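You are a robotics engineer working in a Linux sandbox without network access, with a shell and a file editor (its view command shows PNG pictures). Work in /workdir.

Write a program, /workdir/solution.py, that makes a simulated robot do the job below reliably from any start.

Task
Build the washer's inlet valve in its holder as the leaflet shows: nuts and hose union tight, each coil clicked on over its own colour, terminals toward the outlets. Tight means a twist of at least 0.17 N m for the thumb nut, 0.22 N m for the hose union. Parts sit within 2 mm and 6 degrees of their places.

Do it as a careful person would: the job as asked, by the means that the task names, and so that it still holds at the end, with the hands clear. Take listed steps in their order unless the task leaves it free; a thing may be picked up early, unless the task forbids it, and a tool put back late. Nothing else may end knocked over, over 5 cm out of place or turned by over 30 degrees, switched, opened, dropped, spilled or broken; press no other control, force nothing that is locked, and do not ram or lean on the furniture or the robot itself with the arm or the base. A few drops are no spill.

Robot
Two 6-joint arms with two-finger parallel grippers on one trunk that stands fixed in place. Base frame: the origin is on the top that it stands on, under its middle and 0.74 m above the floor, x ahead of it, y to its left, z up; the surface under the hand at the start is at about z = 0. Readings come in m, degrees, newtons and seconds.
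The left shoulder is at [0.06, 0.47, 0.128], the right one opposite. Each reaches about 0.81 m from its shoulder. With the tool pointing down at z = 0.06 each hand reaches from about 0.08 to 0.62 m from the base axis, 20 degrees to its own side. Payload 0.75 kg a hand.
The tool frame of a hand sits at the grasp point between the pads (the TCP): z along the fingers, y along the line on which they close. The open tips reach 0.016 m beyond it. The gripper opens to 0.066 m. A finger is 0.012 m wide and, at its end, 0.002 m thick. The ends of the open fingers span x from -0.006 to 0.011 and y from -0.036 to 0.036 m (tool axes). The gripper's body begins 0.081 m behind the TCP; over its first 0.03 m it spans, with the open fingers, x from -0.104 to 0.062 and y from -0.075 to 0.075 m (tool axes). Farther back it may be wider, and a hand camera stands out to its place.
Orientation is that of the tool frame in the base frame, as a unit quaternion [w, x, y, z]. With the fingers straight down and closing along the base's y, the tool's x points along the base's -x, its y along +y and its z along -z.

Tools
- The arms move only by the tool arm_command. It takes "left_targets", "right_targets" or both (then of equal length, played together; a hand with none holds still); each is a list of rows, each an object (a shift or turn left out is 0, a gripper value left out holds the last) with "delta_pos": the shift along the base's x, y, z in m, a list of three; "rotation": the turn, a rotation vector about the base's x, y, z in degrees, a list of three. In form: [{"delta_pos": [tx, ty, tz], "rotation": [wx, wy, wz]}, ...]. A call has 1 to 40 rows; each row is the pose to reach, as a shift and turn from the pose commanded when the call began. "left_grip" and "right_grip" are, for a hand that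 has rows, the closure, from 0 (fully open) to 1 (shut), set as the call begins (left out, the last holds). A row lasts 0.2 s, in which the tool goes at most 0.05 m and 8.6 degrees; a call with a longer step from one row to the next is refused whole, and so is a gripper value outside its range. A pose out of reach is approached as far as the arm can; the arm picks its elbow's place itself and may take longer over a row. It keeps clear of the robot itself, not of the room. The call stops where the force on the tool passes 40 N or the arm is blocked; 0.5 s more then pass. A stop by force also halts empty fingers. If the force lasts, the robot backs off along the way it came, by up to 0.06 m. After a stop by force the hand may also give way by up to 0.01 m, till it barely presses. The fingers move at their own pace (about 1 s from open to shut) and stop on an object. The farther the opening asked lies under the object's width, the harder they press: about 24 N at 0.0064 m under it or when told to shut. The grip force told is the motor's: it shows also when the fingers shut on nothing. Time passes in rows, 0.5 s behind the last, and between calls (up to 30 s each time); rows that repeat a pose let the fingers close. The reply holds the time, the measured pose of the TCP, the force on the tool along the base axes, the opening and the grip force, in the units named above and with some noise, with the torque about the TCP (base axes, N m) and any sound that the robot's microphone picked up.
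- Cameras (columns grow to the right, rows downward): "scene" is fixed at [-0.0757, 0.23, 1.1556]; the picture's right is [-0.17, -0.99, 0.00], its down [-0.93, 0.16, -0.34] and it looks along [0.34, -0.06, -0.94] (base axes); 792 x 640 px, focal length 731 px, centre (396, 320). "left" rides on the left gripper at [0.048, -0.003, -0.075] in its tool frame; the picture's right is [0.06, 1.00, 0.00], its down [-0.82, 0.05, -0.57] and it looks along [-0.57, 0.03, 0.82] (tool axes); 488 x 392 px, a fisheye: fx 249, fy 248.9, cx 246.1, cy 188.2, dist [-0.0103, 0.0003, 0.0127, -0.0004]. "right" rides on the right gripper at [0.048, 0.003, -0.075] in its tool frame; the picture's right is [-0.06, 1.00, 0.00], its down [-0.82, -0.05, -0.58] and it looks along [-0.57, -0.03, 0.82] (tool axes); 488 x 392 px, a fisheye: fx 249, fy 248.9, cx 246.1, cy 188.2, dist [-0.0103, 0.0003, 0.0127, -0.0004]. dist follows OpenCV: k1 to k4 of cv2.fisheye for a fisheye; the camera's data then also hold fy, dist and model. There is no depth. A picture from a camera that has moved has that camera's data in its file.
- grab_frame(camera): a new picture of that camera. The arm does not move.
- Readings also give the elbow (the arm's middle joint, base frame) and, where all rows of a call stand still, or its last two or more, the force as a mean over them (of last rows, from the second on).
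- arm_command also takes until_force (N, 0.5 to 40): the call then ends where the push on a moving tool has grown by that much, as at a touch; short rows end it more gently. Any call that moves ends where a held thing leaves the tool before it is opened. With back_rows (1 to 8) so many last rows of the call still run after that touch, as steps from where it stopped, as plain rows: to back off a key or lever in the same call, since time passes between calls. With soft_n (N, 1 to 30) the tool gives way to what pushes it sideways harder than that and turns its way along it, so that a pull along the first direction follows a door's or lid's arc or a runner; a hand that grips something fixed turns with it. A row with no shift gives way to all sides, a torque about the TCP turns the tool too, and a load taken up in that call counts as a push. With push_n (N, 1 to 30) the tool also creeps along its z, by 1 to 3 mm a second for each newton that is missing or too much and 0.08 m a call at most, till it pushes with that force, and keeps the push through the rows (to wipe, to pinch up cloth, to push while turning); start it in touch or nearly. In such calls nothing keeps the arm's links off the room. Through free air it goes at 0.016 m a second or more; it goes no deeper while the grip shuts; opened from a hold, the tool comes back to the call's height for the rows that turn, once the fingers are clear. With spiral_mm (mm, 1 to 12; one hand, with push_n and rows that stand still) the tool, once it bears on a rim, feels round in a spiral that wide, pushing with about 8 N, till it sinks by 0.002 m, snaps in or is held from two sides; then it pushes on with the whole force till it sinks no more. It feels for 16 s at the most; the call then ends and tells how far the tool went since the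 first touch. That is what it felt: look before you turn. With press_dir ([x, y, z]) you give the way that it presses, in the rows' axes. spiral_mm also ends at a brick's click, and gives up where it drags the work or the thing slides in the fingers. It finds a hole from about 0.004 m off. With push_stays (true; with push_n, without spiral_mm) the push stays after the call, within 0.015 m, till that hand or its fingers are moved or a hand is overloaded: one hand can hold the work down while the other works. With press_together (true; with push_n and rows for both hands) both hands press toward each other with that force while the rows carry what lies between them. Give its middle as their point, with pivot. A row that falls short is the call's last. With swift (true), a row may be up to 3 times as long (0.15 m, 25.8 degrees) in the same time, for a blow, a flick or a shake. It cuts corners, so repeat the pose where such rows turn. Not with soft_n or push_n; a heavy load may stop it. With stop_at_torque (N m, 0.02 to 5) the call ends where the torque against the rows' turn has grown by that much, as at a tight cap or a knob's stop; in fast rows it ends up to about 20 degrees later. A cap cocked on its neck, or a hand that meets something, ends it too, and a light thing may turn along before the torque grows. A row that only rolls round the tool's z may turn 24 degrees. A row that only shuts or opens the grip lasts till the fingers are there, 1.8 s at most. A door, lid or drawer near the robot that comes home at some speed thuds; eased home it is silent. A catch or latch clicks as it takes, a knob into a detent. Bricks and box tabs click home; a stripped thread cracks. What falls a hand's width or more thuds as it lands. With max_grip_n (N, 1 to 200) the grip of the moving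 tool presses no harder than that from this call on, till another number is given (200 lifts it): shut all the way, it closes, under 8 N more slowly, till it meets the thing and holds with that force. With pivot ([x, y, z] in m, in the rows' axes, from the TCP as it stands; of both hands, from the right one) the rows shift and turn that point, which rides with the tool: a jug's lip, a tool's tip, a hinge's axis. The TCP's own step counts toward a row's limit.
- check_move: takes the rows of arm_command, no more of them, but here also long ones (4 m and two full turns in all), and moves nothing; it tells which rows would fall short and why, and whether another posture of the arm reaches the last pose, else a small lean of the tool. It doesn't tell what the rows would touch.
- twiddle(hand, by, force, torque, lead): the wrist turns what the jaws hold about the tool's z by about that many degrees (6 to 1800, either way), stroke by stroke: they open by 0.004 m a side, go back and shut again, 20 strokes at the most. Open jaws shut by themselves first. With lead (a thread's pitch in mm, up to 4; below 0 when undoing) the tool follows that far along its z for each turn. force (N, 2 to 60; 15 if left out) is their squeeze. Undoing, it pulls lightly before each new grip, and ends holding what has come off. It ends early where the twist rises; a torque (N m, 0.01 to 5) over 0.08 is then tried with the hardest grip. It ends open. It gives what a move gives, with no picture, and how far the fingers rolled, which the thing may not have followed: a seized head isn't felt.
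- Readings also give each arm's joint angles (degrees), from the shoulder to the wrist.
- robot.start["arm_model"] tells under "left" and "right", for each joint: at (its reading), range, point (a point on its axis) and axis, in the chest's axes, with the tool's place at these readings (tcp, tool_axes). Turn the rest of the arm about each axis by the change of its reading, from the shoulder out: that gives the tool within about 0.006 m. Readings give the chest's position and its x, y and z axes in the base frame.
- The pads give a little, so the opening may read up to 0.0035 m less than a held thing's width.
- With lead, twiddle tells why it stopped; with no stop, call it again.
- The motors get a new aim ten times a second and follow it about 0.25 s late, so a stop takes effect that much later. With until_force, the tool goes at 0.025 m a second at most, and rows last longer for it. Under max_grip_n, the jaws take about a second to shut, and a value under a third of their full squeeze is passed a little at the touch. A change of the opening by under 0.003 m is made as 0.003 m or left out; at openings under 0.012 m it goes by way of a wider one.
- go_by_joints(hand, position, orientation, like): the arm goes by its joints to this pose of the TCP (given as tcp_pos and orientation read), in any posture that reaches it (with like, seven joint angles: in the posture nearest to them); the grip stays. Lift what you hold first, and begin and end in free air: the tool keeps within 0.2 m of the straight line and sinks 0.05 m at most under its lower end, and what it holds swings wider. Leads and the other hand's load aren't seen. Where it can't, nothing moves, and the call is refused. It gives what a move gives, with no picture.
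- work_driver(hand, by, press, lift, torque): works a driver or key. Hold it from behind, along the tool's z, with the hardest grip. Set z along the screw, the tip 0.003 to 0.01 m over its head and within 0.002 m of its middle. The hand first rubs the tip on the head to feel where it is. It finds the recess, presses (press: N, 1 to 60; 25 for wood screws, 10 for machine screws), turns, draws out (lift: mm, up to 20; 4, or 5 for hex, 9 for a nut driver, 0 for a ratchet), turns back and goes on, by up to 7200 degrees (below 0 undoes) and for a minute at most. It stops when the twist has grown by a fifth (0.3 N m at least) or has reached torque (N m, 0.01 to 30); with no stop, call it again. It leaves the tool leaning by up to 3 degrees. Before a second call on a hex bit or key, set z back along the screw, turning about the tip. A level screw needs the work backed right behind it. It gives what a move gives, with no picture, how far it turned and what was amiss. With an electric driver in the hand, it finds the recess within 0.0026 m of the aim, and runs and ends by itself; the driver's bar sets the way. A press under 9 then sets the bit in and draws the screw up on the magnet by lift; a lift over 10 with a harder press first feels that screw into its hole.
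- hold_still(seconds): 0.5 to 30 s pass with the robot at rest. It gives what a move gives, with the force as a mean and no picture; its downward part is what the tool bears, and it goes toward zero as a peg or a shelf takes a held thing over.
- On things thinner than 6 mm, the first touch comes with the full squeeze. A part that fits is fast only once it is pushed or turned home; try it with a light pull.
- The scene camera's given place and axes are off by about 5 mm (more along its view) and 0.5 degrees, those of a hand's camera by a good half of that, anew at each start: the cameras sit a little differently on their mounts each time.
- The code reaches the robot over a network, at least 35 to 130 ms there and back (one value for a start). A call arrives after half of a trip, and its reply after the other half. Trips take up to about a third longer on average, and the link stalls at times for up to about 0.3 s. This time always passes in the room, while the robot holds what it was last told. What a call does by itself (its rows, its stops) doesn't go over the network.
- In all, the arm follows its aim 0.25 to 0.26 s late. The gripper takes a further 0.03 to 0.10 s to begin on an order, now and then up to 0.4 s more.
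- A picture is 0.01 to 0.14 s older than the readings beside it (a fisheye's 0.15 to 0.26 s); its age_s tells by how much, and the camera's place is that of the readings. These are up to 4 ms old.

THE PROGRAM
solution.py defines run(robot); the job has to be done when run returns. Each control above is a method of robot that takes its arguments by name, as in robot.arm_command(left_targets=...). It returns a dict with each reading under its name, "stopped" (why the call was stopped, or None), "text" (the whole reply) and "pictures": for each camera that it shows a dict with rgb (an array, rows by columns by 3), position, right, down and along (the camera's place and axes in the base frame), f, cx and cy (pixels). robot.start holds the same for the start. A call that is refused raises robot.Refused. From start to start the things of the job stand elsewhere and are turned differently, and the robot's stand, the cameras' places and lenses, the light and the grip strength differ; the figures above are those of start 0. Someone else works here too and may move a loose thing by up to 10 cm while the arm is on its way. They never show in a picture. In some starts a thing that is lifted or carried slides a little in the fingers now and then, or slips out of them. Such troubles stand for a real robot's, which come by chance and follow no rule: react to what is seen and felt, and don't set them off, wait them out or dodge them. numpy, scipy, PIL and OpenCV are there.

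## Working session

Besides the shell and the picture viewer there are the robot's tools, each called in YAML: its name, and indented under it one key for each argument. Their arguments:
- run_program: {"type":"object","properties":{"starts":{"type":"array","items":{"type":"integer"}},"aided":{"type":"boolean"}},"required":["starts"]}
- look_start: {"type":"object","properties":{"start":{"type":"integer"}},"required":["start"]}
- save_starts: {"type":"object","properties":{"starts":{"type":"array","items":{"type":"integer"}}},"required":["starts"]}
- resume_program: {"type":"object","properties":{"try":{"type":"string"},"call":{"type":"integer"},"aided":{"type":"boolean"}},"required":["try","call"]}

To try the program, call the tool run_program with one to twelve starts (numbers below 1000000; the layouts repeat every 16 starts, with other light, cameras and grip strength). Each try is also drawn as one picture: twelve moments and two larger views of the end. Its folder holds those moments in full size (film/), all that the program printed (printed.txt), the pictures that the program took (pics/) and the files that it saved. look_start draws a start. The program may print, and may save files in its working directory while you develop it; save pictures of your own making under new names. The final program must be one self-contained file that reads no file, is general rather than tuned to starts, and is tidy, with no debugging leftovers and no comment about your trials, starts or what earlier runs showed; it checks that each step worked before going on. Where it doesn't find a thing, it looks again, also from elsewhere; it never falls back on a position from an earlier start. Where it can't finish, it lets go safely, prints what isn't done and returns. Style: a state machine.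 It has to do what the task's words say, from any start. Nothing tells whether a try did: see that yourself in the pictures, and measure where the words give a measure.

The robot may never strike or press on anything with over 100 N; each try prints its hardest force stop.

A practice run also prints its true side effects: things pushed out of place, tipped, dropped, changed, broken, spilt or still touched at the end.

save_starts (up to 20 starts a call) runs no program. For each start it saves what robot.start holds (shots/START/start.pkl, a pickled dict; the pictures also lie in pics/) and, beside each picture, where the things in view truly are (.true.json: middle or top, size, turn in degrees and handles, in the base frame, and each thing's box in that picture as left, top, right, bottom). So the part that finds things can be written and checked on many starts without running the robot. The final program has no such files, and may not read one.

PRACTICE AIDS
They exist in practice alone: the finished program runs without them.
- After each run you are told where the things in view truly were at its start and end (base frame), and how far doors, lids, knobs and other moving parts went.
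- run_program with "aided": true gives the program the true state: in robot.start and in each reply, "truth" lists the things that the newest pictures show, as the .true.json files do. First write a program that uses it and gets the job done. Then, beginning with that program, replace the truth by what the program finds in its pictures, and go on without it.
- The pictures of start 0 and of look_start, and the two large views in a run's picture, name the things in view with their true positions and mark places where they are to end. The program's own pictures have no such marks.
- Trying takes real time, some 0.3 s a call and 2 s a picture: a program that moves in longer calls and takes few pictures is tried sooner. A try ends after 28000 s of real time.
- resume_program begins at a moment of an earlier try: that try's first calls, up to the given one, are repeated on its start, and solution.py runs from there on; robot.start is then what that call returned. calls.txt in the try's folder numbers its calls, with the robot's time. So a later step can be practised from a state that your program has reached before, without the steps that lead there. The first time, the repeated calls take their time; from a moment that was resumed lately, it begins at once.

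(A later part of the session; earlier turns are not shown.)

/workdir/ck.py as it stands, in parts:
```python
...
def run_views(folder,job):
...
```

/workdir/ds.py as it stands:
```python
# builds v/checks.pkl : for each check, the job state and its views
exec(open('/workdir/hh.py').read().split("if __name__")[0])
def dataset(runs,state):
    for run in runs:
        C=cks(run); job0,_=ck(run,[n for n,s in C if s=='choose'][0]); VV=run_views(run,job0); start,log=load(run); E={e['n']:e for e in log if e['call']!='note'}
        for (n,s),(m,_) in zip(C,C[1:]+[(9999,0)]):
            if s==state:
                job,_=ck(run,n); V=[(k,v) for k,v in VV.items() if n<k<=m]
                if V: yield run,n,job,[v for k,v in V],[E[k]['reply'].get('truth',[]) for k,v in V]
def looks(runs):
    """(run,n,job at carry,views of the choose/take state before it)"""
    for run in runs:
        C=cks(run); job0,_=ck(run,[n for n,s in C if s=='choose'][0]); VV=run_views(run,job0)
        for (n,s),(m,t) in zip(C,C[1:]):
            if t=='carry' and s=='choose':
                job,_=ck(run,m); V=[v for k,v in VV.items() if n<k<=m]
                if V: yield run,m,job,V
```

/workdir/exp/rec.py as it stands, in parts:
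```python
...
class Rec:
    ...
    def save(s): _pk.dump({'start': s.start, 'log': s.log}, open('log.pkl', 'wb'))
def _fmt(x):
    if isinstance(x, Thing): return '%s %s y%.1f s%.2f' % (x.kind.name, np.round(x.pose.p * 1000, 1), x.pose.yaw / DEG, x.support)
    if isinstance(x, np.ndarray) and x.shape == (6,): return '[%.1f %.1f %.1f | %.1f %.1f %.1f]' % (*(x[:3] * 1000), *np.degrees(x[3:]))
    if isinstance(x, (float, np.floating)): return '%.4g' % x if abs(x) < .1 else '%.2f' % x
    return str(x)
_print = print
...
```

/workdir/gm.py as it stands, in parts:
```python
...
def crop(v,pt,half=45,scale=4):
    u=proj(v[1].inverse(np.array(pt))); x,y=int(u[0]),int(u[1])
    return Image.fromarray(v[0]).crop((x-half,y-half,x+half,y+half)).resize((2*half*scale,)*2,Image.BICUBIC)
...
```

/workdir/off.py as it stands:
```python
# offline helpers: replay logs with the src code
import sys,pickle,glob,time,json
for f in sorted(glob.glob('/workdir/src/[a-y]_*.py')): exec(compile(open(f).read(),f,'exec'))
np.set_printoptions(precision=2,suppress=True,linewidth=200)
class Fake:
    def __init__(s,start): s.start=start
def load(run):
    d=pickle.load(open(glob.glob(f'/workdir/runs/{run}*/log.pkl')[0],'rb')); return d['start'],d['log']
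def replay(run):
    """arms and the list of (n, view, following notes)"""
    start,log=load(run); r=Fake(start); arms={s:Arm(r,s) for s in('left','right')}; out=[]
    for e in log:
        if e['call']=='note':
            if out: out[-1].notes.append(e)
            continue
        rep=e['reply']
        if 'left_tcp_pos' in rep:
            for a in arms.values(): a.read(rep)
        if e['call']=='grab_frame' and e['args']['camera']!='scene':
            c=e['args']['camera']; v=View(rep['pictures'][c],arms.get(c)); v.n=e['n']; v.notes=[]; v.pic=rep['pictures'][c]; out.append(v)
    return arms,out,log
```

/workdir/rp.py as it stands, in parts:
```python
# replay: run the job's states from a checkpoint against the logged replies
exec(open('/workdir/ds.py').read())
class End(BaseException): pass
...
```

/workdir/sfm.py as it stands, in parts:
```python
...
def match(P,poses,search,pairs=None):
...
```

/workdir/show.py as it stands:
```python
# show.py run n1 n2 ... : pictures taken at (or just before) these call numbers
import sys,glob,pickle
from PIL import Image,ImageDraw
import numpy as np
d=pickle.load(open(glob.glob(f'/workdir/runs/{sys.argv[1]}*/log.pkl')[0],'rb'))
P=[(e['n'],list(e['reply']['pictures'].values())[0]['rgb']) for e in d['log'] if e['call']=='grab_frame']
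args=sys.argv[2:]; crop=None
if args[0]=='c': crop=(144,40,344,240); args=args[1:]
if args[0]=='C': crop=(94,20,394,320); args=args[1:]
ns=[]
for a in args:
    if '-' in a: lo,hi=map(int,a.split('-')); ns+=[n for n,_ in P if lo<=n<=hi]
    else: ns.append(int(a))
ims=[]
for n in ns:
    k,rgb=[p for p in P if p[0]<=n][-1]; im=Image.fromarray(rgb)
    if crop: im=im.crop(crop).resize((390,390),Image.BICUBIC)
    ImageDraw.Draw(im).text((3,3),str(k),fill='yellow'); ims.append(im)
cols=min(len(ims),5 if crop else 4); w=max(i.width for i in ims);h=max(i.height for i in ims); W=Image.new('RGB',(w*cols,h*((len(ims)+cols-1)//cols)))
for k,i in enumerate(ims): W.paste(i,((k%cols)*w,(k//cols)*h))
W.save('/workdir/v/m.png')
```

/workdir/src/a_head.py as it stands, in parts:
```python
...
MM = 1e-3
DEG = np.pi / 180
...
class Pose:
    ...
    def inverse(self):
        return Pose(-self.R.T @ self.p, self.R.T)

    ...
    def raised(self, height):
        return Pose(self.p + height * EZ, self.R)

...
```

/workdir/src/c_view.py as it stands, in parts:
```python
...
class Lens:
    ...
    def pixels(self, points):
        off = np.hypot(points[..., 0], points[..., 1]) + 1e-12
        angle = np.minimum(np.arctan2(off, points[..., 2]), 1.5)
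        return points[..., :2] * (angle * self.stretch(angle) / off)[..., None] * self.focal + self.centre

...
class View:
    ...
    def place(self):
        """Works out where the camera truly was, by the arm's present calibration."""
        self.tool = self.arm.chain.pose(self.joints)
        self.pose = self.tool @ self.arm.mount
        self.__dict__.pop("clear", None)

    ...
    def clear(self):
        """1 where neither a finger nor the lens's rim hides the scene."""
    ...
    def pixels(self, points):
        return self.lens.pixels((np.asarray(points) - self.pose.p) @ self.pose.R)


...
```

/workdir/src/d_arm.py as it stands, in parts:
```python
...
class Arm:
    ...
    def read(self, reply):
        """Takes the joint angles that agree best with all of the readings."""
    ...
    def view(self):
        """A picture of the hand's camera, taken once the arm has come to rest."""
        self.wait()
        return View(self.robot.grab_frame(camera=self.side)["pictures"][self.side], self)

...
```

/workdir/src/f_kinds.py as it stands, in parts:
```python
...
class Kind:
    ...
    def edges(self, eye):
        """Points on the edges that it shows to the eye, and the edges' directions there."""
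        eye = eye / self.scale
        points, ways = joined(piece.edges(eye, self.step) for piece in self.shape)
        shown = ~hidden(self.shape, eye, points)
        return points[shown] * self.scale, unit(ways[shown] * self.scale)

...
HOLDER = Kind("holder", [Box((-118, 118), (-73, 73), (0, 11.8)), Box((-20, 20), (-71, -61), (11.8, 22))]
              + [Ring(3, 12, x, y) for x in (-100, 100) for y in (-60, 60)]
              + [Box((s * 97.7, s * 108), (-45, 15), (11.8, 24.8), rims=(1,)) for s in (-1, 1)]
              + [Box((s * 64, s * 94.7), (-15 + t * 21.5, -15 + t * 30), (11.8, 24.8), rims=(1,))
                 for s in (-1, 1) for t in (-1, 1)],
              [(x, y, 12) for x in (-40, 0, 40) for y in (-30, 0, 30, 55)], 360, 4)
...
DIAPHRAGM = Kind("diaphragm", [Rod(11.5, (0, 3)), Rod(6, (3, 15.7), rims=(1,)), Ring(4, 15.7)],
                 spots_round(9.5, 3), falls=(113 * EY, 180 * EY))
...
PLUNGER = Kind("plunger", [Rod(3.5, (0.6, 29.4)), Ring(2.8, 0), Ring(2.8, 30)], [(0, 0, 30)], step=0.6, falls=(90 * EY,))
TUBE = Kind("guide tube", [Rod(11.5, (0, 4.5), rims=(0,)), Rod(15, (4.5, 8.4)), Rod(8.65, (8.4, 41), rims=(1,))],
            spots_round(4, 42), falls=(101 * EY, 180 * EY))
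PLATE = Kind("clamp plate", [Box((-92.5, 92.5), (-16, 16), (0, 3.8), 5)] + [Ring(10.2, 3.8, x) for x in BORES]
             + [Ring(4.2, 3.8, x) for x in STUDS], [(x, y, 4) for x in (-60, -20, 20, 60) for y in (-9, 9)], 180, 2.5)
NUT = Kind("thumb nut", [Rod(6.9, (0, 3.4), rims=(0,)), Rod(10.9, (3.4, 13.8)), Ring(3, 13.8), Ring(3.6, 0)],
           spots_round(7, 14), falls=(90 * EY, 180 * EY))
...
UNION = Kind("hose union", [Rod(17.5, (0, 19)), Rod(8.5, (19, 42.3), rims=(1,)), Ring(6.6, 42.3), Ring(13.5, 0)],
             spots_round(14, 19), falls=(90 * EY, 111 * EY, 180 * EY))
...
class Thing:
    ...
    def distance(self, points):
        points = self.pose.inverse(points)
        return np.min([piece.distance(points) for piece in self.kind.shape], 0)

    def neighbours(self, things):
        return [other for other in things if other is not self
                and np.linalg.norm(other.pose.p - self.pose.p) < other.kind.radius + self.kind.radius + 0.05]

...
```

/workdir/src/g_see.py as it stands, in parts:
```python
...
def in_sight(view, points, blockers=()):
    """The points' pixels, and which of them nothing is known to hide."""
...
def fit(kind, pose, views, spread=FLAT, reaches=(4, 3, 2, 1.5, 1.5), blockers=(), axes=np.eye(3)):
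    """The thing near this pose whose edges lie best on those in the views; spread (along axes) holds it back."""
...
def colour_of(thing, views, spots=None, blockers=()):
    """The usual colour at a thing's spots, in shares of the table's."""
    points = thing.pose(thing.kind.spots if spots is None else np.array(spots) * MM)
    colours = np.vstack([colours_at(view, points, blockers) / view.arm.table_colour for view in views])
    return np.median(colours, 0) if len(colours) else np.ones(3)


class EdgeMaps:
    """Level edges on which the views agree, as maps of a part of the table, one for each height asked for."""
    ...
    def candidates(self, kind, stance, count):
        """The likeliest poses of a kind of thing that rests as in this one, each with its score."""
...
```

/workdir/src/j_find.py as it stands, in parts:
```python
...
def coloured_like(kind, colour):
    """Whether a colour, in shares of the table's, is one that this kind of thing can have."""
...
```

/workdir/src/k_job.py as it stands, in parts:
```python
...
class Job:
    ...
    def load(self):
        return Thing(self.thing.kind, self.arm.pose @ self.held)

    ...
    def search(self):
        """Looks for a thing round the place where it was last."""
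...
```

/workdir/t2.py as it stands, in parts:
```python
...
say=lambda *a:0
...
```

View /workdir/runs/036_start44/film.png

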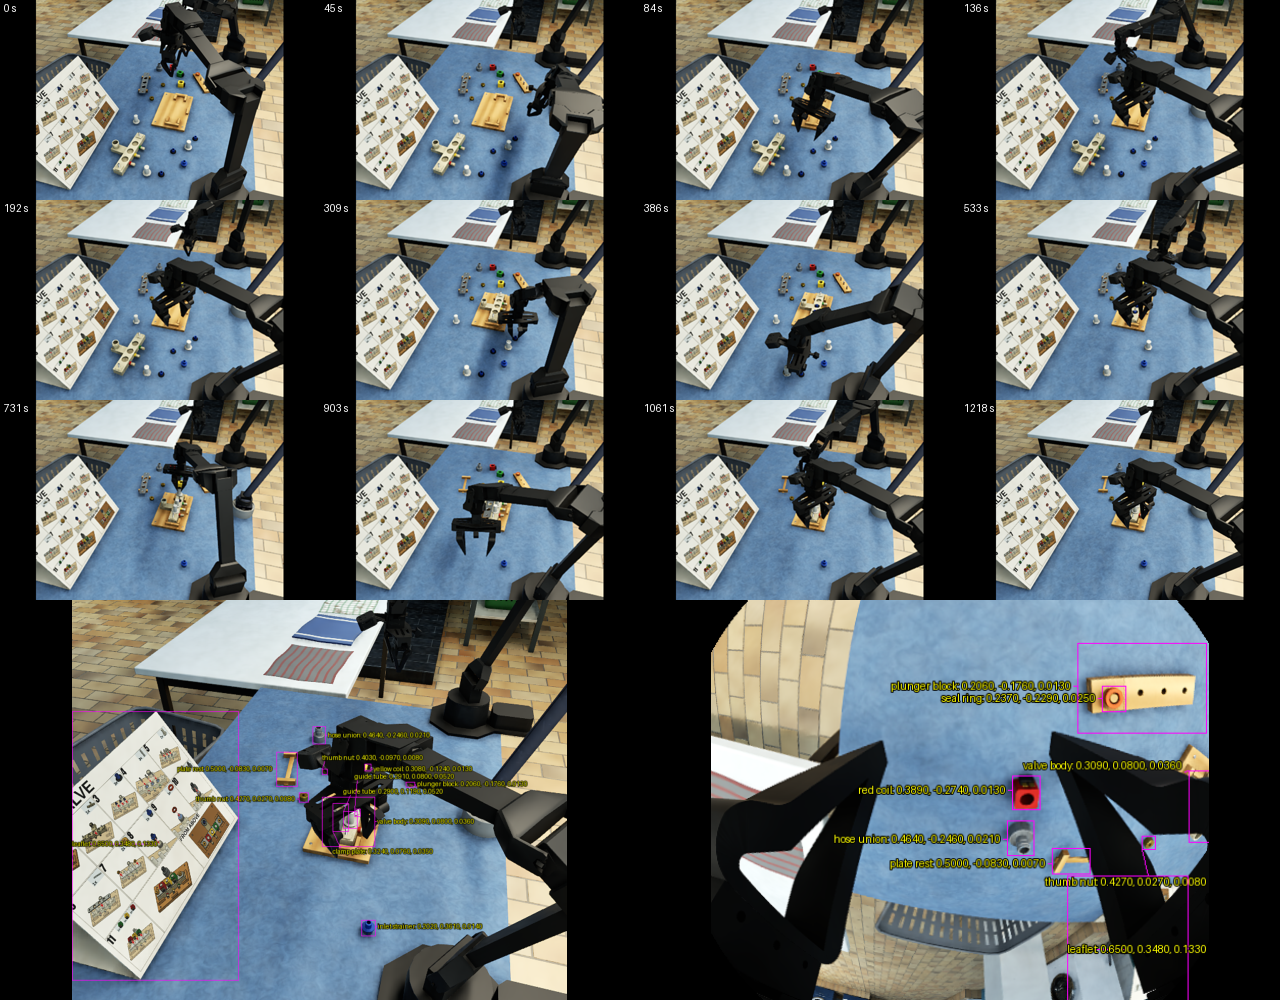

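```bash
cd /workdir && cat > tt.py <<'E'
# tt.py RUN name n1 n2 : truth of a thing whenever it changes
import sys,glob,pickle,numpy as np
d=pickle.load(open(glob.glob(f'/workdir/runs/{sys.argv[1]}*/log.pkl')[0],'rb')); last=None
for e in d['log']:
    if e['call']!='note' and int(sys.argv[3])<=e['n']<=int(sys.argv[4]) and (len(sys.argv)<6 or e['call']=='grab_frame'):
        T=[(t['centre'],t['yaw'],t.get('tilt')) for t in e['reply'].get('truth',[]) if sys.argv[2] in t['name']]
        if T and T!=last: print(e['n'],e['call'][:4],*T); last=T
E
python3 tt.py 036_start33 "red coil" 1110 1122; python3 tt.py 036_start33 "red coil" 1123 1390 g; python3 tt.py 036_start44 "clamp plate" 450 480; grep -E "^ ?(111[6-9]|112[0-2]|124[2-5]) " runs/036_start33/calls.txt | cut -c1-200;  grep -E "^ ?(45[3-9]) " runs/036_start44/calls.txt | cut -c1-200; python3 show.py 036_start44 458-473
```

```text
1110 arm_ ([0.277, -0.262, 0.013], -107.0, 0)
1117 hold ([0.277, -0.263, 0.013], -107.0, 0)
1119 arm_ ([0.28, -0.272, 0.013], -104.0, 0)
1125 grab ([0.28, -0.272, 0.013], -104.0, 0)
1149 grab ([0.372, -0.267, 0.021], -108.0, 86)
1158 grab ([0.375, -0.265, 0.015], -16.0, 90)
1176 grab ([0.376, -0.265, 0.015], 50.0, 90)
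1181 grab ([0.381, -0.268, 0.022], 77.0, 9)
1191 grab ([0.378, -0.265, 0.013], 77.0, 0)
1208 grab ([0.378, -0.266, 0.013], 77.0, 0)
1212 grab ([0.381, -0.252, 0.029], 167.0, 88)
1223 grab ([0.382, -0.251, 0.019], 168.0, 90)
1243 grab ([0.382, -0.25, 0.019], 167.0, 90)
1250 grab ([0.381, -0.252, 0.019], 167.0, 90)
1273 grab ([0.381, -0.252, 0.019], 166.0, 90)
1278 grab ([0.376, -0.273, 0.022], -13.0, 3)
1288 grab ([0.378, -0.269, 0.013], -14.0, 0)
1306 grab ([0.378, -0.27, 0.013], -14.0, 0)
1310 grab ([0.382, -0.267, 0.025], 75.0, 88)
1320 grab ([0.382, -0.266, 0.015], -12.0, 90)
1339 grab ([0.383, -0.266, 0.015], 8.0, 90)
1344 grab ([0.373, -0.265, 0.025], -104.0, 2)
1355 grab ([0.375, -0.264, 0.013], -104.0, 0)
1376 grab ([0.372, -0.266, 0.025], -106.0, 88)
450 arm_ ([0.5, -0.083, 0.016], -80.0, 0)
456 arm_ ([0.498, -0.084, 0.027], -80.0, 1)
457 arm_ ([0.324, 0.076, 0.035], -86.0, 169)
1116 1907.8 s arm_command
1117 1909.0 s hold_still
1118 1909.1 s grab_frame
1119 1911.2 s arm_command
1120 1912.4 s arm_command
1121 1914.0 s arm_command
1122 1917.0 s arm_command
1242 2242.3 s hold_still
1243 2242.4 s grab_frame
1244 2244.2 s arm_command
1245 2245.4 s arm_command
453 772.7 s arm_command
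454 773.8 s hold_still
455 773.9 s grab_frame
456 776.0 s arm_command
457 780.3 s arm_command
458 781.4 s arm_command
459 783.9 s arm_command
```

View /workdir/v/m.png

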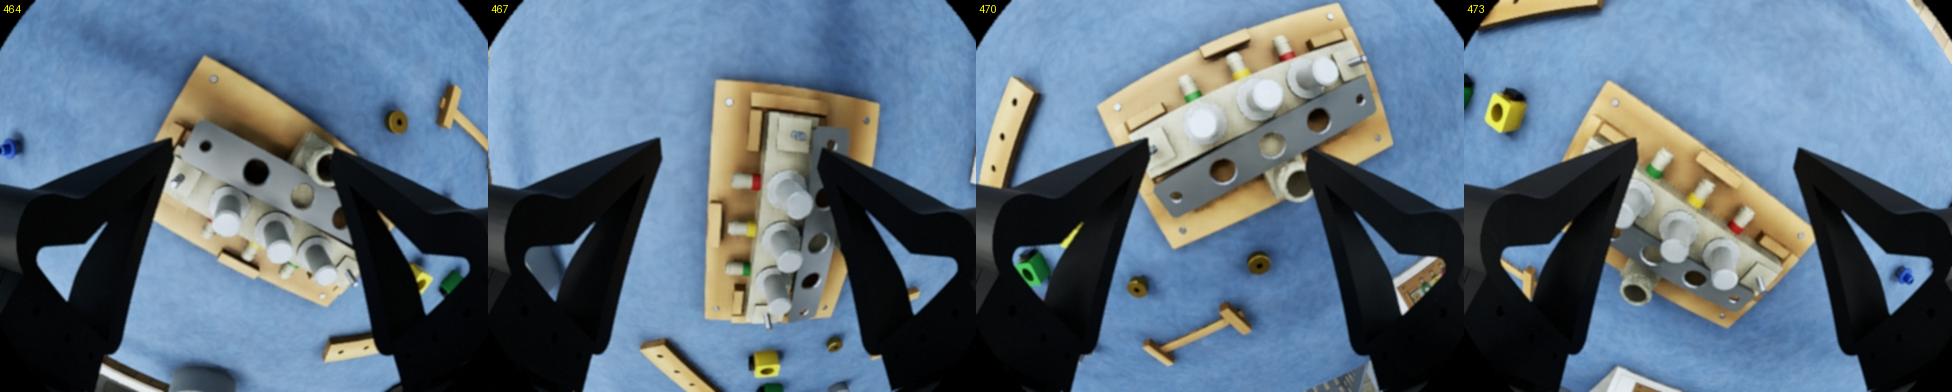

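```bash
cd /workdir && python3 tt.py 030_start34 "coil" 1000 1400 g | cut -c1-150 | tail -12; cat > zoom.py <<'E'
# zoom.py run:n[:x,y] ... : crops round a thing (by truth name) 
import sys,glob,pickle,numpy as np
from PIL import Image,ImageDraw
ims=[]; name=sys.argv[1]; cache={}
for a in sys.argv[2:]:
    run,n=a.split(':')
    if run not in cache: cache={run:pickle.load(open(glob.glob(f'/workdir/runs/{run}*/log.pkl')[0],'rb'))}
    e=[e for e in cache[run]['log'] if e['call']=='grab_frame' and e['n']<=int(n)][-1]; side,p=list(e['reply']['pictures'].items())[0]
    T=[t for t in e['reply']['truth'] if name in t['name']]
    if not T: continue
    t=min(T,key=lambda t:np.linalg.norm(np.array(t['centre'])-p['position']))
    v=(np.array(t['centre'])-p['position'])@np.array([p['right'],p['down'],p['along']]).T; th=np.arctan2(np.hypot(*v[:2]),v[2]); c=v[:2]/np.hypot(*v[:2])*th*p['f']+(p['cx'],p['cy'])
    im=Image.fromarray(p['rgb']).crop((int(c[0]-75),int(c[1]-75),int(c[0]+75),int(c[1]+75))).resize((390,390),Image.BICUBIC)
    ImageDraw.Draw(im).text((3,3),'%s %d tilt %s'%(run,e['n'],t.get('tilt')),fill='yellow'); ims.append(im)
cols=min(len(ims),4); W=Image.new('RGB',(390*cols,390*((len(ims)+cols-1)//cols)))
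for k,i in enumerate(ims): W.paste(i,((k%cols)*390,(k//cols)*390))
W.save('/workdir/v/m.png')
E
grep -n "coil" runs/030_start34/say.txt | cut -c1-140 | tail
```

```text
1021 grab ([0.34, -0.221, 0.013], -84.0, 0) ([0.319, -0.082, 0.013], -74.0, 0) ([0.334, -0.165, 0.013], -100.0, 0)
166:1462/2614 look coil [161.8  -0.3   0.1] y-90.2 s0.89 [0.1 -0.0 0.0 | 0.0 -0.0 0.4]
169:1471/2626 !! middle coil: the left arm was stopped: stopped in row 5 (left hand): the held thing left the tool; the commanded pose is no
170:1486/2656 forgot coil [161.9   1.6   0. ] y2.8 s0.03
171:1486/2656 found coil [189.1 -12.2  -0. ] y90.1 s0.72
172:1486/2656 == middle coil left 0.88  r 0.50 0.45 lean [ 0. -0.]
173:1490/2669 look coil [189.5 -12.4   0.1] y90.9 s0.55 [0.4 -0.2 0.1 | -0.0 0.0 0.7]
184:1546/2750 !! middle coil: it does not click
186:1566/2776 !! middle coil: it does not click
188:1584/2801 !! middle coil: it does not click
189:1587/2805 !! Not done: middle coil, left coil, right coil
```

```bash
cd /workdir && python3 zoom.py "coil" 036_start33:1112 036_start33:1137 036_start33:1203 036_start33:1197 030_start34:1490 030_start34:1486 030_start34:1480 030_start34:1477 036_start33:1171 036_start33:1236 036_start33:1149 036_start33:1212
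```

```text
(no output)
```

View /workdir/v/m.png

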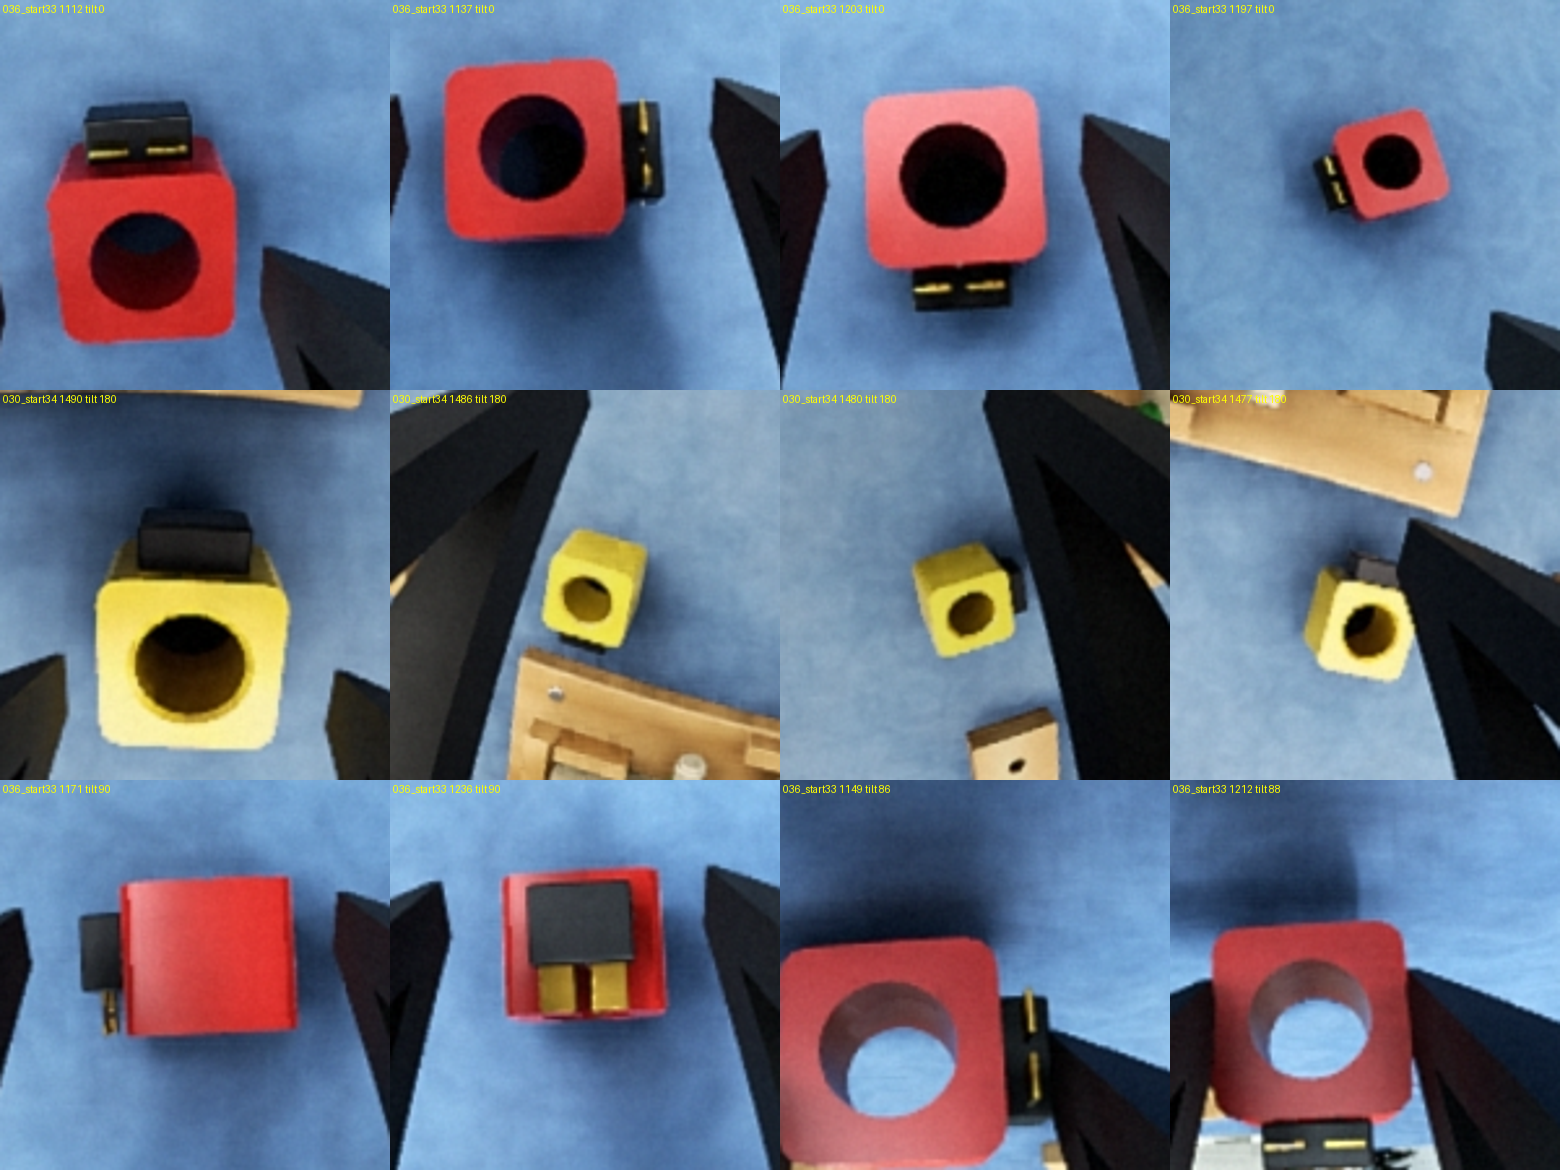

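```bash
cd /workdir && cat > ihs.py <<'E'
import sys,glob,re,collections,numpy as np
R=collections.defaultdict(list)
for g in sys.argv[1:]:
  for f in sorted(glob.glob('/workdir/runs/%s*/say.txt'%g)):
    for l in open(f):
        w=l.split()
        if w[1]=='==': name=re.match(r'(left |middle |right )?(.*?) (left|right) \d',l.split('== ')[1])[2]
        elif w[1]=='in':
            v=[float(x) for x in re.search(r'\[(.*?)\]',l)[1].replace('|','').split()]; R[name].append([float(w[3]),float(w[4]),v[0],v[2],v[4]])
            if abs(v[0])>.7 or abs(v[2])>1.2 or abs(v[4])>2.5 or float(w[4])>float(w[3])+.12: print(f[14:25],name,l.strip()[:130])
for k,v in R.items(): v=np.array(v); print(k,len(v),'sup',np.percentile(v[:,0],[5,50]).round(2),'mad',(1.48*np.median(abs(v[:,2:]),0)).round(2))
E
python3 ihs.py 034 036; for s in 33 34 44; do python3 hh.py 036_start$s | awk '{printf "%s; ", $0}' | tr -s ' ' | cut -c1-2600; echo; done
```

```text
034_start41 guide tube 394/711 in hand 0.55 0.55 0.0159 [-0.4 -0.1 1.4 | -0.1 0.1 -0.0] [-0.4 -0.1 1.4 | -0.1 0.1 -0.0]
034_start41 seal 891/1593 in hand 0.14 0.41 0.0227 [-0.0 -0.0 0.3 | -0.0 0.3 0.0] [2.3 0.0 -0.5 | 0.0 21.6 -0.0]
034_start41 seal 935/1663 in hand 0.10 0.26 0.0227 [0.2 0.0 0.0 | 0.0 0.0 0.0] [1.9 -0.0 6.1 | 0.0 22.2 -0.0]
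034_start54 diaphragm 265/548 in hand 0.42 0.59 0.0064 [-0.3 -0.0 0.5 | 0.0 -0.4 0.0] [-2.6 0.2 2.7 | 0.0 -10.9 0.0]
034_start54 diaphragm 324/642 in hand 0.42 0.60 0.0062 [-0.3 0.0 0.3 | 0.0 -0.4 0.0] [-3.3 -0.0 5.7 | 0.0 -12.4 0.0]
034_start54 seal 1005/1799 in hand 0.15 0.29 0.0228 [0.1 0.1 -0.1 | 0.0 -0.5 0.0] [2.3 0.0 -0.7 | -0.0 22.6 0.0]
036_start33 coil 1149/1987 in hand 0.29 0.57 0.0372 [1.4 0.0 1.5 | 0.0 1.4 -0.0] [1.4 0.0 1.5 | 0.0 1.4 -0.0]
036_start34 guide tube 416/736 in hand 0.26 0.45 0.0163 [0.0 0.0 3.8 | 0.0 0.1 0.0] [0.0 0.0 3.8 | 0.0 0.1 0.0]
036_start34 seal 838/1482 in hand 0.36 0.63 0.0229 [-0.6 0.1 2.6 | 0.0 -7.6 -0.0] [-0.6 0.1 2.6 | 0.0 -7.6 -0.0]
036_start45 diaphragm 203/388 in hand 0.61 0.76 0.0061 [-0.5 0.0 0.4 | 0.0 -1.6 -0.0] [-3.2 0.0 8.8 | 0.0 -12.5 -0.0]
036_start45 seal 798/1368 in hand 0.14 0.44 0.0232 [-0.4 0.0 0.5 | 0.0 0.1 0.0] [2.4 0.1 -0.5 | 0.0 21.8 -0.0]
036_start45 hose union 882/1510 in hand 0.47 0.47 0.034 [0.3 0.0 1.5 | 0.0 1.6 0.0] [0.3 0.0 1.5 | 0.0 1.6 0.0]
valve body 8 sup [0.5  0.58] mad [0.   0.   0.15]
diaphragm 24 sup [0.42 0.57] mad [0.44 0.67 0.89]
plunger 24 sup [0.48 0.57] mad [0.3  0.3  0.52]
guide tube 24 sup [0.31 0.38] mad [0.3  0.44 0.3 ]
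clamp plate 7 sup [0.51 0.71] mad [0.15 0.15 0.  ]
thumb nut 20 sup [0.62 0.71] mad [0.44 0.52 0.44]
strainer 7 sup [0.52 0.7 ] mad [0.74 1.04 0.59]
seal 19 sup [0.14 0.65] mad [0.15 0.59 0.3 ]
hose union 13 sup [0.48 0.6 ] mad [0.15 0.3  0.3 ]
coil 35 sup [0.56 0.82] mad [0.15 0.15 0.15]
; 117 body l [ 0.2 -0.3 -0. ] t0 [ 0.9 -0.4 -0.8] t1 [ 0.2 -0.3 0. ] t0 ; 158 diaphragm l [ 0.3 -0.4 -0. ] t1 [-0.4 -0.4 -0.6] t1 [ 0.6 -0.3 -0.3] t1 ; 186 diaphragm l [ 0.3 -0.6 -0. ] t0 [ 0.5 0.3 -0.2] t0 [ 0.3 -0.3 -0.5] t0 ; 210 diaphragm l [ 0.3 -0.9 -0. ] t0 [ 0.1 -0.1 -0.3] t0 [ 0.3 -0.4 0.4] t0 ; 242 plunger l [-0.3 0.1 -0. ] t0 [ 0.5 0.1 -0.3] t1 [ 0.2 -0.1 -0.3] t1 ; 277 plunger l [ 0.7 -0.2 -0.3] t0 [ 0.8 0.1 -0.1] t1 [ 0.5 -0.3 -1. ] t0 ; 312 plunger r [-0.1 0.4 -0. ] t0 [ 0.3 0.5 -0.4] t0 [0.1 0.1 0.1] t1 ; 354 guide tube l [ 0.4 -0.5 0.1] t0 [ 0.5 -0.2 -0.7] t1 [ 0.1 -0.1 -0.5] t0 ; 385 guide tube l [ 0.6 -0.6 0. ] t0 [ 0.5 -0.2 0.3] t0 [-0.3 -0.4 0.4] t0 ; 421 guide tube l [-0.3 -0.6 0. ] t0 [ 0.3 0. -0. ] t0 [-0.3 0.1 0.3] t0 ; 467 clamp plate r [ 0.1 -0.3 0.5] t0 [-0.2 -0.2 0.5] t1 [-0.1 -0.4 0.4] t0 ; 546 thumb nut r - - - ; 573 thumb nut l - - [ 0.8 -0.5 0.4] t0 ; 725 thumb nut r [-289.3 154.9 -44. ] t0 [-290.3 154.1 -26.4] t0 [-155.1 44.4 29.2] t0 ; 863 strainer l [-0.1 -0.1 0. ] t0 [ 0.4 -0.2 0.2] t1 [ 0.5 -0. 0.6] t0 ; 893 seal r [ 1.6 0.7 -0.6] t0 [ 1.4 -0. -0.1] t0 [0.5 0.5 0.5] t0 ; 917 seal l [-0.4 -0.6 -0.6] t0 [0.2 0.2 0. ] t1 [-0.1 0. -0.2] t0 ; 948 hose union r - - - ; 970 hose union l - - - ; 1060 coil r [-0.1 -0.6 0.1] t0 [ 0.2 -0. 0.3] t0 [ 0.3 -0.2 -0. ] t0 ; 1084 coil l [0.1 0. 0.1] t0 [-0.4 -0.3 0.3] t1 [ 0.2 -0.8 -0.5] t0 ; 1146 coil r [ 0.8 -0.6 0.3] t0 [ 0.5 0.1 -0.3] t0 [ 1. 0.7 -0.1] t86 ; 1177 coil r [-0.1 -0.7 0.1] t90 [ 0.6 -0.2 -0.6] t90 [ 1.9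 1.3 -0.3] t9 ; 1209 coil r [ 0.7 -1.1 0.7] t0 [-8.8 -0.8 12.2] t0 [-8.5 0.8 11.6] t88 ; 1274 coil r [-0.7 -0.4 -0.5] t90 [-0.1 -0.3 -0.2] t90 [ 1.4 0.8 -0.6] t3 ; 1307 coil r [ 0. -0.9 0. ] t0 [ 0.3 -1.1 0.4] t1 [ 0.2 0.6 -0.2] t88 ; 1340 coil r [-0.4 -0.7 -0.3] t90 [ 0.2 -0.3 -0.2] t90 [ 1. 1. -0.7] t2 ; 1373 coil r [ 0.5 -0.8 0.3] t0 [-0.1 -0.4 -0. ] t0 [1. 0.6 0.2] t88 ; 

; 120 body l [ 0.6 -0.2 -0.2] t0 [ 1.1 -0.2 -0.8] t0 [ 0.1 -0.4 0.4] t0 ; 160 diaphragm l [ 0.6 -0.2 -0. ] t0 [ 0.1 -0.3 -0.6] t0 [ 0. -0.4 0.2] t0 ; 185 diaphragm l [ 0.4 -0.5 -1. ] t2 [-0.2 -0.3 -1.2] t2 [ 0.4 -0.3 -0.1] t2 ; 212 diaphragm l [ 0.8 -0.4 -0.9] t0 [ 0.1 -0.3 -0.1] t1 [ 0.3 -0.4 -0.1] t1 ; 247 plunger l [-0.5 0.6 0. ] t0 [-1.1 0.4 0. ] t0 [-0.3 0.1 -0.1] t0 ; 281 plunger r [-1. -0.2 0.2] t1 [-0.3 -0.7 0.2] t0 [-0.7 0.3 0.5] t0 ; 313 plunger r [-0.2 -0.1 -0. ] t0 [-0.3 -0.1 -0.1] t0 [ 0.7 -0.3 0.1] t0 ; 346 guide tube l [-0.5 -0.2 0. ] t0 [-0.6 0.2 -0.9] t1 [-0.8 0.3 -0.7] t0 ; 382 guide tube l [-0.3 -0.2 0. ] t0 [-0.3 -0.5 -0.4] t0 [-0.2 0.4 0.2] t0 ; 413 guide tube l [ 0.2 -0.4 -0. ] t0 [ 0. -0.4 0.1] t0 [-0.9 -0.2 0.6] t0 ; 450 clamp plate r [-0.1 0. 0.9] t0 [-0.5 -0.7 0.9] t1 [ 0.3 -0.3 0.9] t0 ; 519 thumb nut l [ 0.7 -0.6 -0.2] t0 [ 0.5 -0. -0.1] t1 [ 1. -0.3 -0.3] t0 ; 541 thumb nut l [ 0.6 0.4 -0.1] t0 [0.2 0.3 0.7] t0 [ 0.1 -0.6 0.5] t0 ; 657 thumb nut r [-26.5 277.7 -43.2] t0 [-26.9 277.4 -27.8] t0 [-137.8 82.3 32.6] t0 ; 804 strainer l [ 0.2 -0.3 0.2] t0 [ 0.1 -0.2 0.3] t0 [ 0.6 -0.2 0.1] t0 ; 835 seal r [ 0.4 -0.4 -0.6] t0 [ 1.1 -0.1 -0.6] t0 [ 1.5 0. -2.3] t0 ; 854 seal l [ 0.1 0.2 -0.6] t0 [ 0.2 0.2 -0.6] t1 [ 0.5 -0.1 0.1] t0 ; 878 hose union r - - - ; 904 hose union l - - - ; 994 coil r [-0.4 -0.9 0.2] t0 [-0.4 -0. 0.1] t0 [-0.1 -0.4 -0.4] t1 ; 1024 coil l [ 0.2 -0.6 0.1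] t0 [-0.1 -0.4 -0.1] t0 [-0.3 -0.3 -0.4] t0 ; 1066 coil r [ 0.3 -0.3 -0.1] t0 [-0. -0.8 0. ] t1 [ 0. -0. 0.3] t0 ; 1088 coil l [-0.2 -0.3 0. ] t0 [-0.2 -0.4 -0.6] t1 [ 0.3 -0.6 -0. ] t0 ; 1128 coil r [-0.4 -0.4 -0.2] t0 [ 0.2 -0.3 -0.3] t0 [-0.4 -0. -0.6] t1 ; 

; 117 body l [ 0.1 0.5 -0.1] t0 [ 1. -0.3 -0.2] t1 [ 1.1 -0.2 0.2] t0 ; 158 diaphragm l [ 0.2 -0.5 -0.1] t1 [ 0.5 -1. -0.2] t1 [-0.5 -0.4 0.2] t1 ; 182 diaphragm l [-0.5 -0.3 -0.1] t0 [0.2 0.4 0.4] t0 [ 0.2 -0.7 0.4] t0 ; 208 diaphragm l [ 0.1 0.2 -0.1] t0 [ 0.6 -0.3 0. ] t0 [-0.3 -0.4 2.8] t1 ; 239 plunger l [ 0.1 -0. 0.1] t0 [-0.9 -0.4 0.1] t1 [-0.6 -0.6 -0.1] t1 ; 271 plunger r [ 0.2 -0.1 0.1] t1 [ 0.2 -0.2 0.1] t1 [ 0.5 0.4 -0. ] t1 ; 312 plunger r [ 0.1 -0.2 0.2] t0 [ 0.1 -0.1 -0.1] t1 [ 0.4 -0.1 0.2] t1 ; 350 guide tube l [-0. 0.4 -0. ] t0 [-0. -0.4 0.2] t1 [-0.3 -0.4 -0. ] t0 ; 388 guide tube l [-0.5 -0.3 -0. ] t0 [-0.2 -0.4 0.2] t0 [ 0.2 -0.3 -0.4] t0 ; 425 guide tube l [-0.2 0.3 -0.1] t0 [-0.2 0.2 -0.3] t0 [-0.3 -0.3 0.1] t0 ; 456 clamp plate r [ 0.1 -0.6 0.6] t0 [ 0.4 -0.3 0. ] t1 ; 
```

```bash
cd /workdir && cat ck.py off.py | head -70; ls runs/036_start44 | grep ^ck | sort -t k -k2 -n | tail -8
```

```text
# load a checkpoint offline: from ck import *; job,name=ck('014_start17',152)
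from off import *
exec(open('/workdir/exp/rec.py').read())
from PIL import Image,ImageDraw
class _R: start=None; Refused=Exception
REC=Rec(_R())
def ck(folder,n=None):
    if n is None: n=max(int(f.split('/ck')[1].split('_')[0]) for f in glob.glob(f'/workdir/runs/{folder}*/ck*.pkl'))
    return restore(folder,n)
def run_views(folder,job):
    start,log=load(folder); A={a.side:a for a in job.arms}; V={}
    for e in log:
        if e['call']=='note': continue
        rep=e['reply']
        if 'left_tcp_pos' in rep:
            for a in A.values(): a.read(rep)
        if e['call']=='grab_frame' and e['args']['camera']!='scene':
            c=e['args']['camera']; V[e['n']]=View(rep['pictures'][c],A[c])
    return V
def over(view,things,size=None,scale=3,centre=None):
    im=Image.fromarray(view.rgb).resize((view.rgb.shape[1]*scale,view.rgb.shape[0]*scale),Image.BICUBIC); d=ImageDraw.Draw(im); U=[]
    for t in things:
        P=t.pose(t.kind.edges(t.pose.inverse(view.pose.p))[0]); px,ok=in_sight(view,P,[o for o in things if o is not t]); U.append((px+.5)*scale-.5)
        for u,v in U[-1][ok]: d.rectangle([u-.5,v-.5,u+.5,v+.5],fill=(255,0,255))
    if size:
        c=(U[0].min(0)+U[0].max(0))/2; im=im.crop((int(c[0]-size/2),int(c[1]-size/2),int(c[0]-size/2)+size,int(c[1]-size/2)+size))
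    return im
def sheet(ims,cols,out='/workdir/v/m.png'):
    w=max(i.width for i in ims);h=max(i.height for i in ims); W=Image.new('RGB',(w*cols,h*((len(ims)+cols-1)//cols)))
    for k,i in enumerate(ims): W.paste(i,((k%cols)*w,(k//cols)*h))
    W.save(out)
def fitdim(make,prm,groups,step=1.5,reaches=(3,2,1.5,1.5,1.5),free=(0,1,5)):
    """groups: [(pose,views,blockers)], poses free in given dofs"""
    names=list(prm); prm=dict(prm); poses=[g[0] for g in groups]; N=len(names)+6*len(groups)
    for reach in reaches:
        H=np.diag(np.r_[[1/2**2]*len(names),np.tile([1e3 if j in free else 1e13 for j in range(6)],len(groups))]); g=np.zeros(N)
        for gi,(_,views,bl) in enumerate(groups):
            P=poses[gi]
            for v in views:
                eye=P.inverse(v.pose.p); sh=make(**prm); pts,ways=joined(p.edges(eye,step*MM) for p in sh); ok=~hidden(sh,eye,pts)
                px,s=in_sight(v,P(pts),bl); ok&=s
                if ok.sum()<6: continue
                al=v.pixels(P(pts+1e-5*ways))-px; nr=unit(al[:,::-1]*(1,-1)+1e-15); off,sure=nearest_edges(v,px[ok],nr[ok],reach)
                J=np.zeros((ok.sum(),N)); f=lambda q:((v.pixels(q)-px)*nr).sum(1)[ok]
                for j,k in enumerate(names):
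                    q=joined(p.edges(eye,step*MM) for p in make(**{**prm,k:prm[k]+1e-3}))[0]
                    if len(q)==len(pts): J[:,j]=f(P(q))/1e-3
                for j in range(6):
                    e=np.eye(6)[j]*1e-6; J[:,len(names)+6*gi+j]=f(P.moved(e[:3],e[3:])(pts))/1e-6
                w=sure/(1+(off/(.3*reach+.2))**2)**2; H+=J.T@(J*w[:,None]); g+=J.T@(w*off)
        x=np.linalg.solve(H,g)
        for j,k in enumerate(names): prm[k]+=x[j]
        poses=[p.moved(y[:3],y[3:]) for p,y in zip(poses,x[len(names):].reshape(-1,6))]
    print({k:round(float(v),2) for k,v in prm.items()},[p.p*1000 for p in poses]); return prm,poses
# offline helpers: replay logs with the src code
import sys,pickle,glob,time,json
for f in sorted(glob.glob('/workdir/src/[a-y]_*.py')): exec(compile(open(f).read(),f,'exec'))
np.set_printoptions(precision=2,suppress=True,linewidth=200)
class Fake:
    def __init__(s,start): s.start=start
def load(run):
    d=pickle.load(open(glob.glob(f'/workdir/runs/{run}*/log.pkl')[0],'rb')); return d['start'],d['log']
def replay(run):
    """arms and the list of (n, view, following notes)"""
    start,log=load(run); r=Fake(start); arms={s:Arm(r,s) for s in('left','right')}; out=[]
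    for e in log:
        if e['call']=='note':
            if out: out[-1].notes.append(e)
            continue
        rep=e['reply']
ck445_choose.pkl
ck449_take.pkl
ck456_carry.pkl
ck457_recover.pkl
ck460_search.pkl
ck473_survey.pkl
ck580_choose.pkl
ck688_choose.pkl
```

```bash
cd /workdir && cat > t9.py <<'E'
exec(open('/workdir/ds.py').read())
LOOSE=np.array([5*MM,5*MM,5*MM,10*DEG,10*DEG,10*DEG])
def blind_to(view,things):
    blind=copy.copy(view); blind.clear=view.clear.copy()
    for thing in things:
        points,ways=thing.kind.edges(thing.pose.inverse(view.pose.p))
        ends=np.stack([view.pixels(thing.pose(points+s*thing.kind.step*ways)) for s in (-.6,.6)],1)
        shown=in_sight(view,thing.pose(points),[o for o in thing.neighbours(things)])[1]
        cv2.polylines(blind.clear,ends[shown].round().astype(np.int32),False,0,2)
    return blind
job,_=ck('036_start44',460); VV=run_views('036_start44',job); V=[VV[k] for k in (464,467,470,473)]
things=[t for t in job.room.things if t is not job.thing]; place=job.thing.middle
for mask in (0,1):
  W=[blind_to(v,things) for v in V] if mask else V
  t0=time.time(); maps=EdgeMaps(W,*(place[:2]+[[-.17],[.17]]))
  for kind in (PLATE,NUT,PLUNGER,TUBE,UNION,DIAPHRAGM):
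    t0=time.time()
    C=sorted([one for st in kind.stances for z in range(0,49,8) for one in maps.candidates(kind,st.raised(z*MM),3)],key=lambda c:-c[0]); t1=time.time()
    out=[]
    for score,pose in C[:30]:
        t=Thing(kind,pose); bl=t.neighbours(things)
        seen=fit(kind,pose,W,LOOSE,(6,4,3,2,1.5,1.5),[])
        pts=seen.pose(kind.corners); pen=min([o.distance(pts).min() for o in things if o.kind is not HOLDER or 1]+[pts[:,2].min()])
        out.append((seen.support,score,seen,pen,colour_of(seen,V)))
    _print(mask,kind.name,'%.0f %.0f s'%(t1-t0,time.time()-t1))
    for s,sc,t,pen,col in [o for o in sorted(out,key=lambda o:-o[0]) if o[3]>-2.5*MM][:3]: _print('   ',_fmt(t),'tilt %.0f score %.2f gap %.1f'%(t.pose.tilt/DEG,sc,pen*1000),col,coloured_like(kind,col))
E
python3 t9.py
```

```text
0 clamp plate 2 1 s
    clamp plate [328.6  76.3  35.5] y93.0 s0.42 tilt 8 score 0.42 gap -0.6 [0.91 0.77 0.69] True
    clamp plate [328.8  76.1  32.5] y93.0 s0.38 tilt 1 score 0.49 gap -1.3 [0.9  0.77 0.68] True
    clamp plate [328.1  94.6  32.6] y93.3 s0.31 tilt 2 score 0.29 gap 3.7 [0.8  0.67 0.58] True
0 thumb nut 9 1 s
    thumb nut [433.3  26.3   0.3] y0.0 s0.75 tilt 3 score 0.77 gap -0.6 [0.73 0.44 0.11] True
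    thumb nut [432.9  26.6   1. ] y0.0 s0.73 tilt 3 score 0.56 gap -1.2 [0.73 0.44 0.11] True
    thumb nut [432.8  26.4  16.8] y-180.0 s0.54 tilt 177 score 0.66 gap -0.8 [0.52 0.34 0.09] True
0 plunger 9 1 s
    plunger [269.7  15.   20.5] y-88.1 s0.47 tilt 86 score 0.49 gap -1.4 [1.73 1.21 0.75] True
    plunger [269.3 174.   27.1] y92.1 s0.43 tilt 93 score 0.63 gap -1.4 [1.38 0.9  0.49] True
    plunger [320.7 155.9  10.7] y0.1 s0.42 tilt 7 score 0.71 gap -0.6 [0.28 0.15 0.07] True
0 guide tube 25 1 s
    guide tube [249.7 196.4  67. ] y88.1 s0.24 tilt 101 score 0.39 gap 29.1 [1.65 1.15 0.62] False
    guide tube [288.5 -72.9  79.6] y180.0 s0.22 tilt 177 score 0.44 gap 32.4 [0.74 0.78 0.72] False
    guide tube [328.3  34.8  16.6] y-0.0 s0.22 tilt 3 score 0.36 gap -0.5 [0.92 0.66 0.49] False
0 hose union 73 1 s
    hose union [364.5  36.   54.9] y2.5 s0.39 tilt 113 score 0.41 gap 11.6 [1.37 0.86 0.42] False
    hose union [357.8   2.   70.7] y2.5 s0.33 tilt 113 score 0.37 gap 13.4 [0.85 0.86 0.66] False
    hose union [329.1  -9.6  55.6] y-86.1 s0.32 tilt 111 score 0.36 gap 2.3 [0.85 0.71 0.63] True
0 diaphragm 14 1 s
    diaphragm [430.5  28.1  17.7] y-179.9 s0.53 tilt 176 score 0.56 gap -1.7 [0.64 0.47 0.16] False
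    diaphragm [334.5  34.3  38.6] y-179.9 s0.35 tilt 174 score 0.51 gap 9.2 [0.64 0.47 0.34] False
    diaphragm [395.9 -77.3  32.1] y-179.9 s0.35 tilt 175 score 0.41 gap 8.1 [0.66 0.51 0.42] False
1 clamp plate 2 1 s
    clamp plate [329.4  75.6  34. ] y93.7 s0.53 tilt 11 score 0.45 gap 1.2 [0.89 0.77 0.69] True
    clamp plate [329.3  75.2  34.4] y93.6 s0.52 tilt 10 score 0.40 gap 1.4 [0.89 0.77 0.69] True
    clamp plate [326.9 114.3  35.1] y93.6 s0.32 tilt 9 score 0.27 gap 3.1 [0.92 0.77 0.67] True
1 thumb nut 9 1 s
    thumb nut [330.4  37.6  21. ] y1.4 s0.32 tilt 17 score 0.56 gap 6.5 [0.32 0.23 0.12] True
    thumb nut [334.4  34.4  37.1] y-178.7 s0.32 tilt 162 score 0.52 gap 6.5 [0.83 0.63 0.5 ] False
    thumb nut [335.  115.9  29.5] y-179.6 s0.31 tilt 88 score 0.41 gap 6.3 [0.47 0.37 0.3 ] False
1 plunger 10 1 s
    plunger [323.5 154.9  10.3] y-0.0 s0.41 tilt 1 score 0.71 gap -0.9 [0.29 0.16 0.07] True
    plunger [321.1  18.4  36.7] y93.6 s0.34 tilt 86 score 0.43 gap 2.6 [0.84 0.72 0.63] True
    plunger [332.6  -0.7  14.4] y-0.0 s0.32 tilt 1 score 0.57 gap 3.2 [0.72 0.53 0.41] True
1 guide tube 25 1 s
    guide tube [327.8 -14.1  46.5] y-89.3 s0.22 tilt 97 score 0.30 gap 2.1 [0.87 0.75 0.64] False
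    guide tube [327.8  37.3  14.3] y0.0 s0.21 tilt 2 score 0.37 gap -0.9 [0.92 0.66 0.49] False
    guide tube [328.3 -15.8  42.4] y-81.4 s0.21 tilt 97 score 0.29 gap 0.3 [0.87 0.75 0.64] False
1 hose union 75 1 s
    hose union [331.2 -13.3  45.5] y-80.8 s0.31 tilt 111 score 0.36 gap -1.1 [0.87 0.72 0.63] True
    hose union [329.3  -9.5  56. ] y-86.1 s0.30 tilt 111 score 0.35 gap 2.5 [0.84 0.71 0.62] True
    hose union [366.   37.   44.7] y2.6 s0.27 tilt 110 score 0.30 gap 9.6 [1.12 0.71 0.36] False
1 diaphragm 15 1 s
    diaphragm [334.8  34.6  38.8] y0.4 s0.35 tilt 11 score 0.42 gap 9.5 [0.73 0.62 0.53] False
    diaphragm [334.3  34.2  38.9] y-179.9 s0.34 tilt 173 score 0.52 gap 9.0 [0.7  0.51 0.42] False
    diaphragm [335.4  34.8  35.3] y0.3 s0.34 tilt 10 score 0.49 gap 9.6 [0.69 0.57 0.48] False
```

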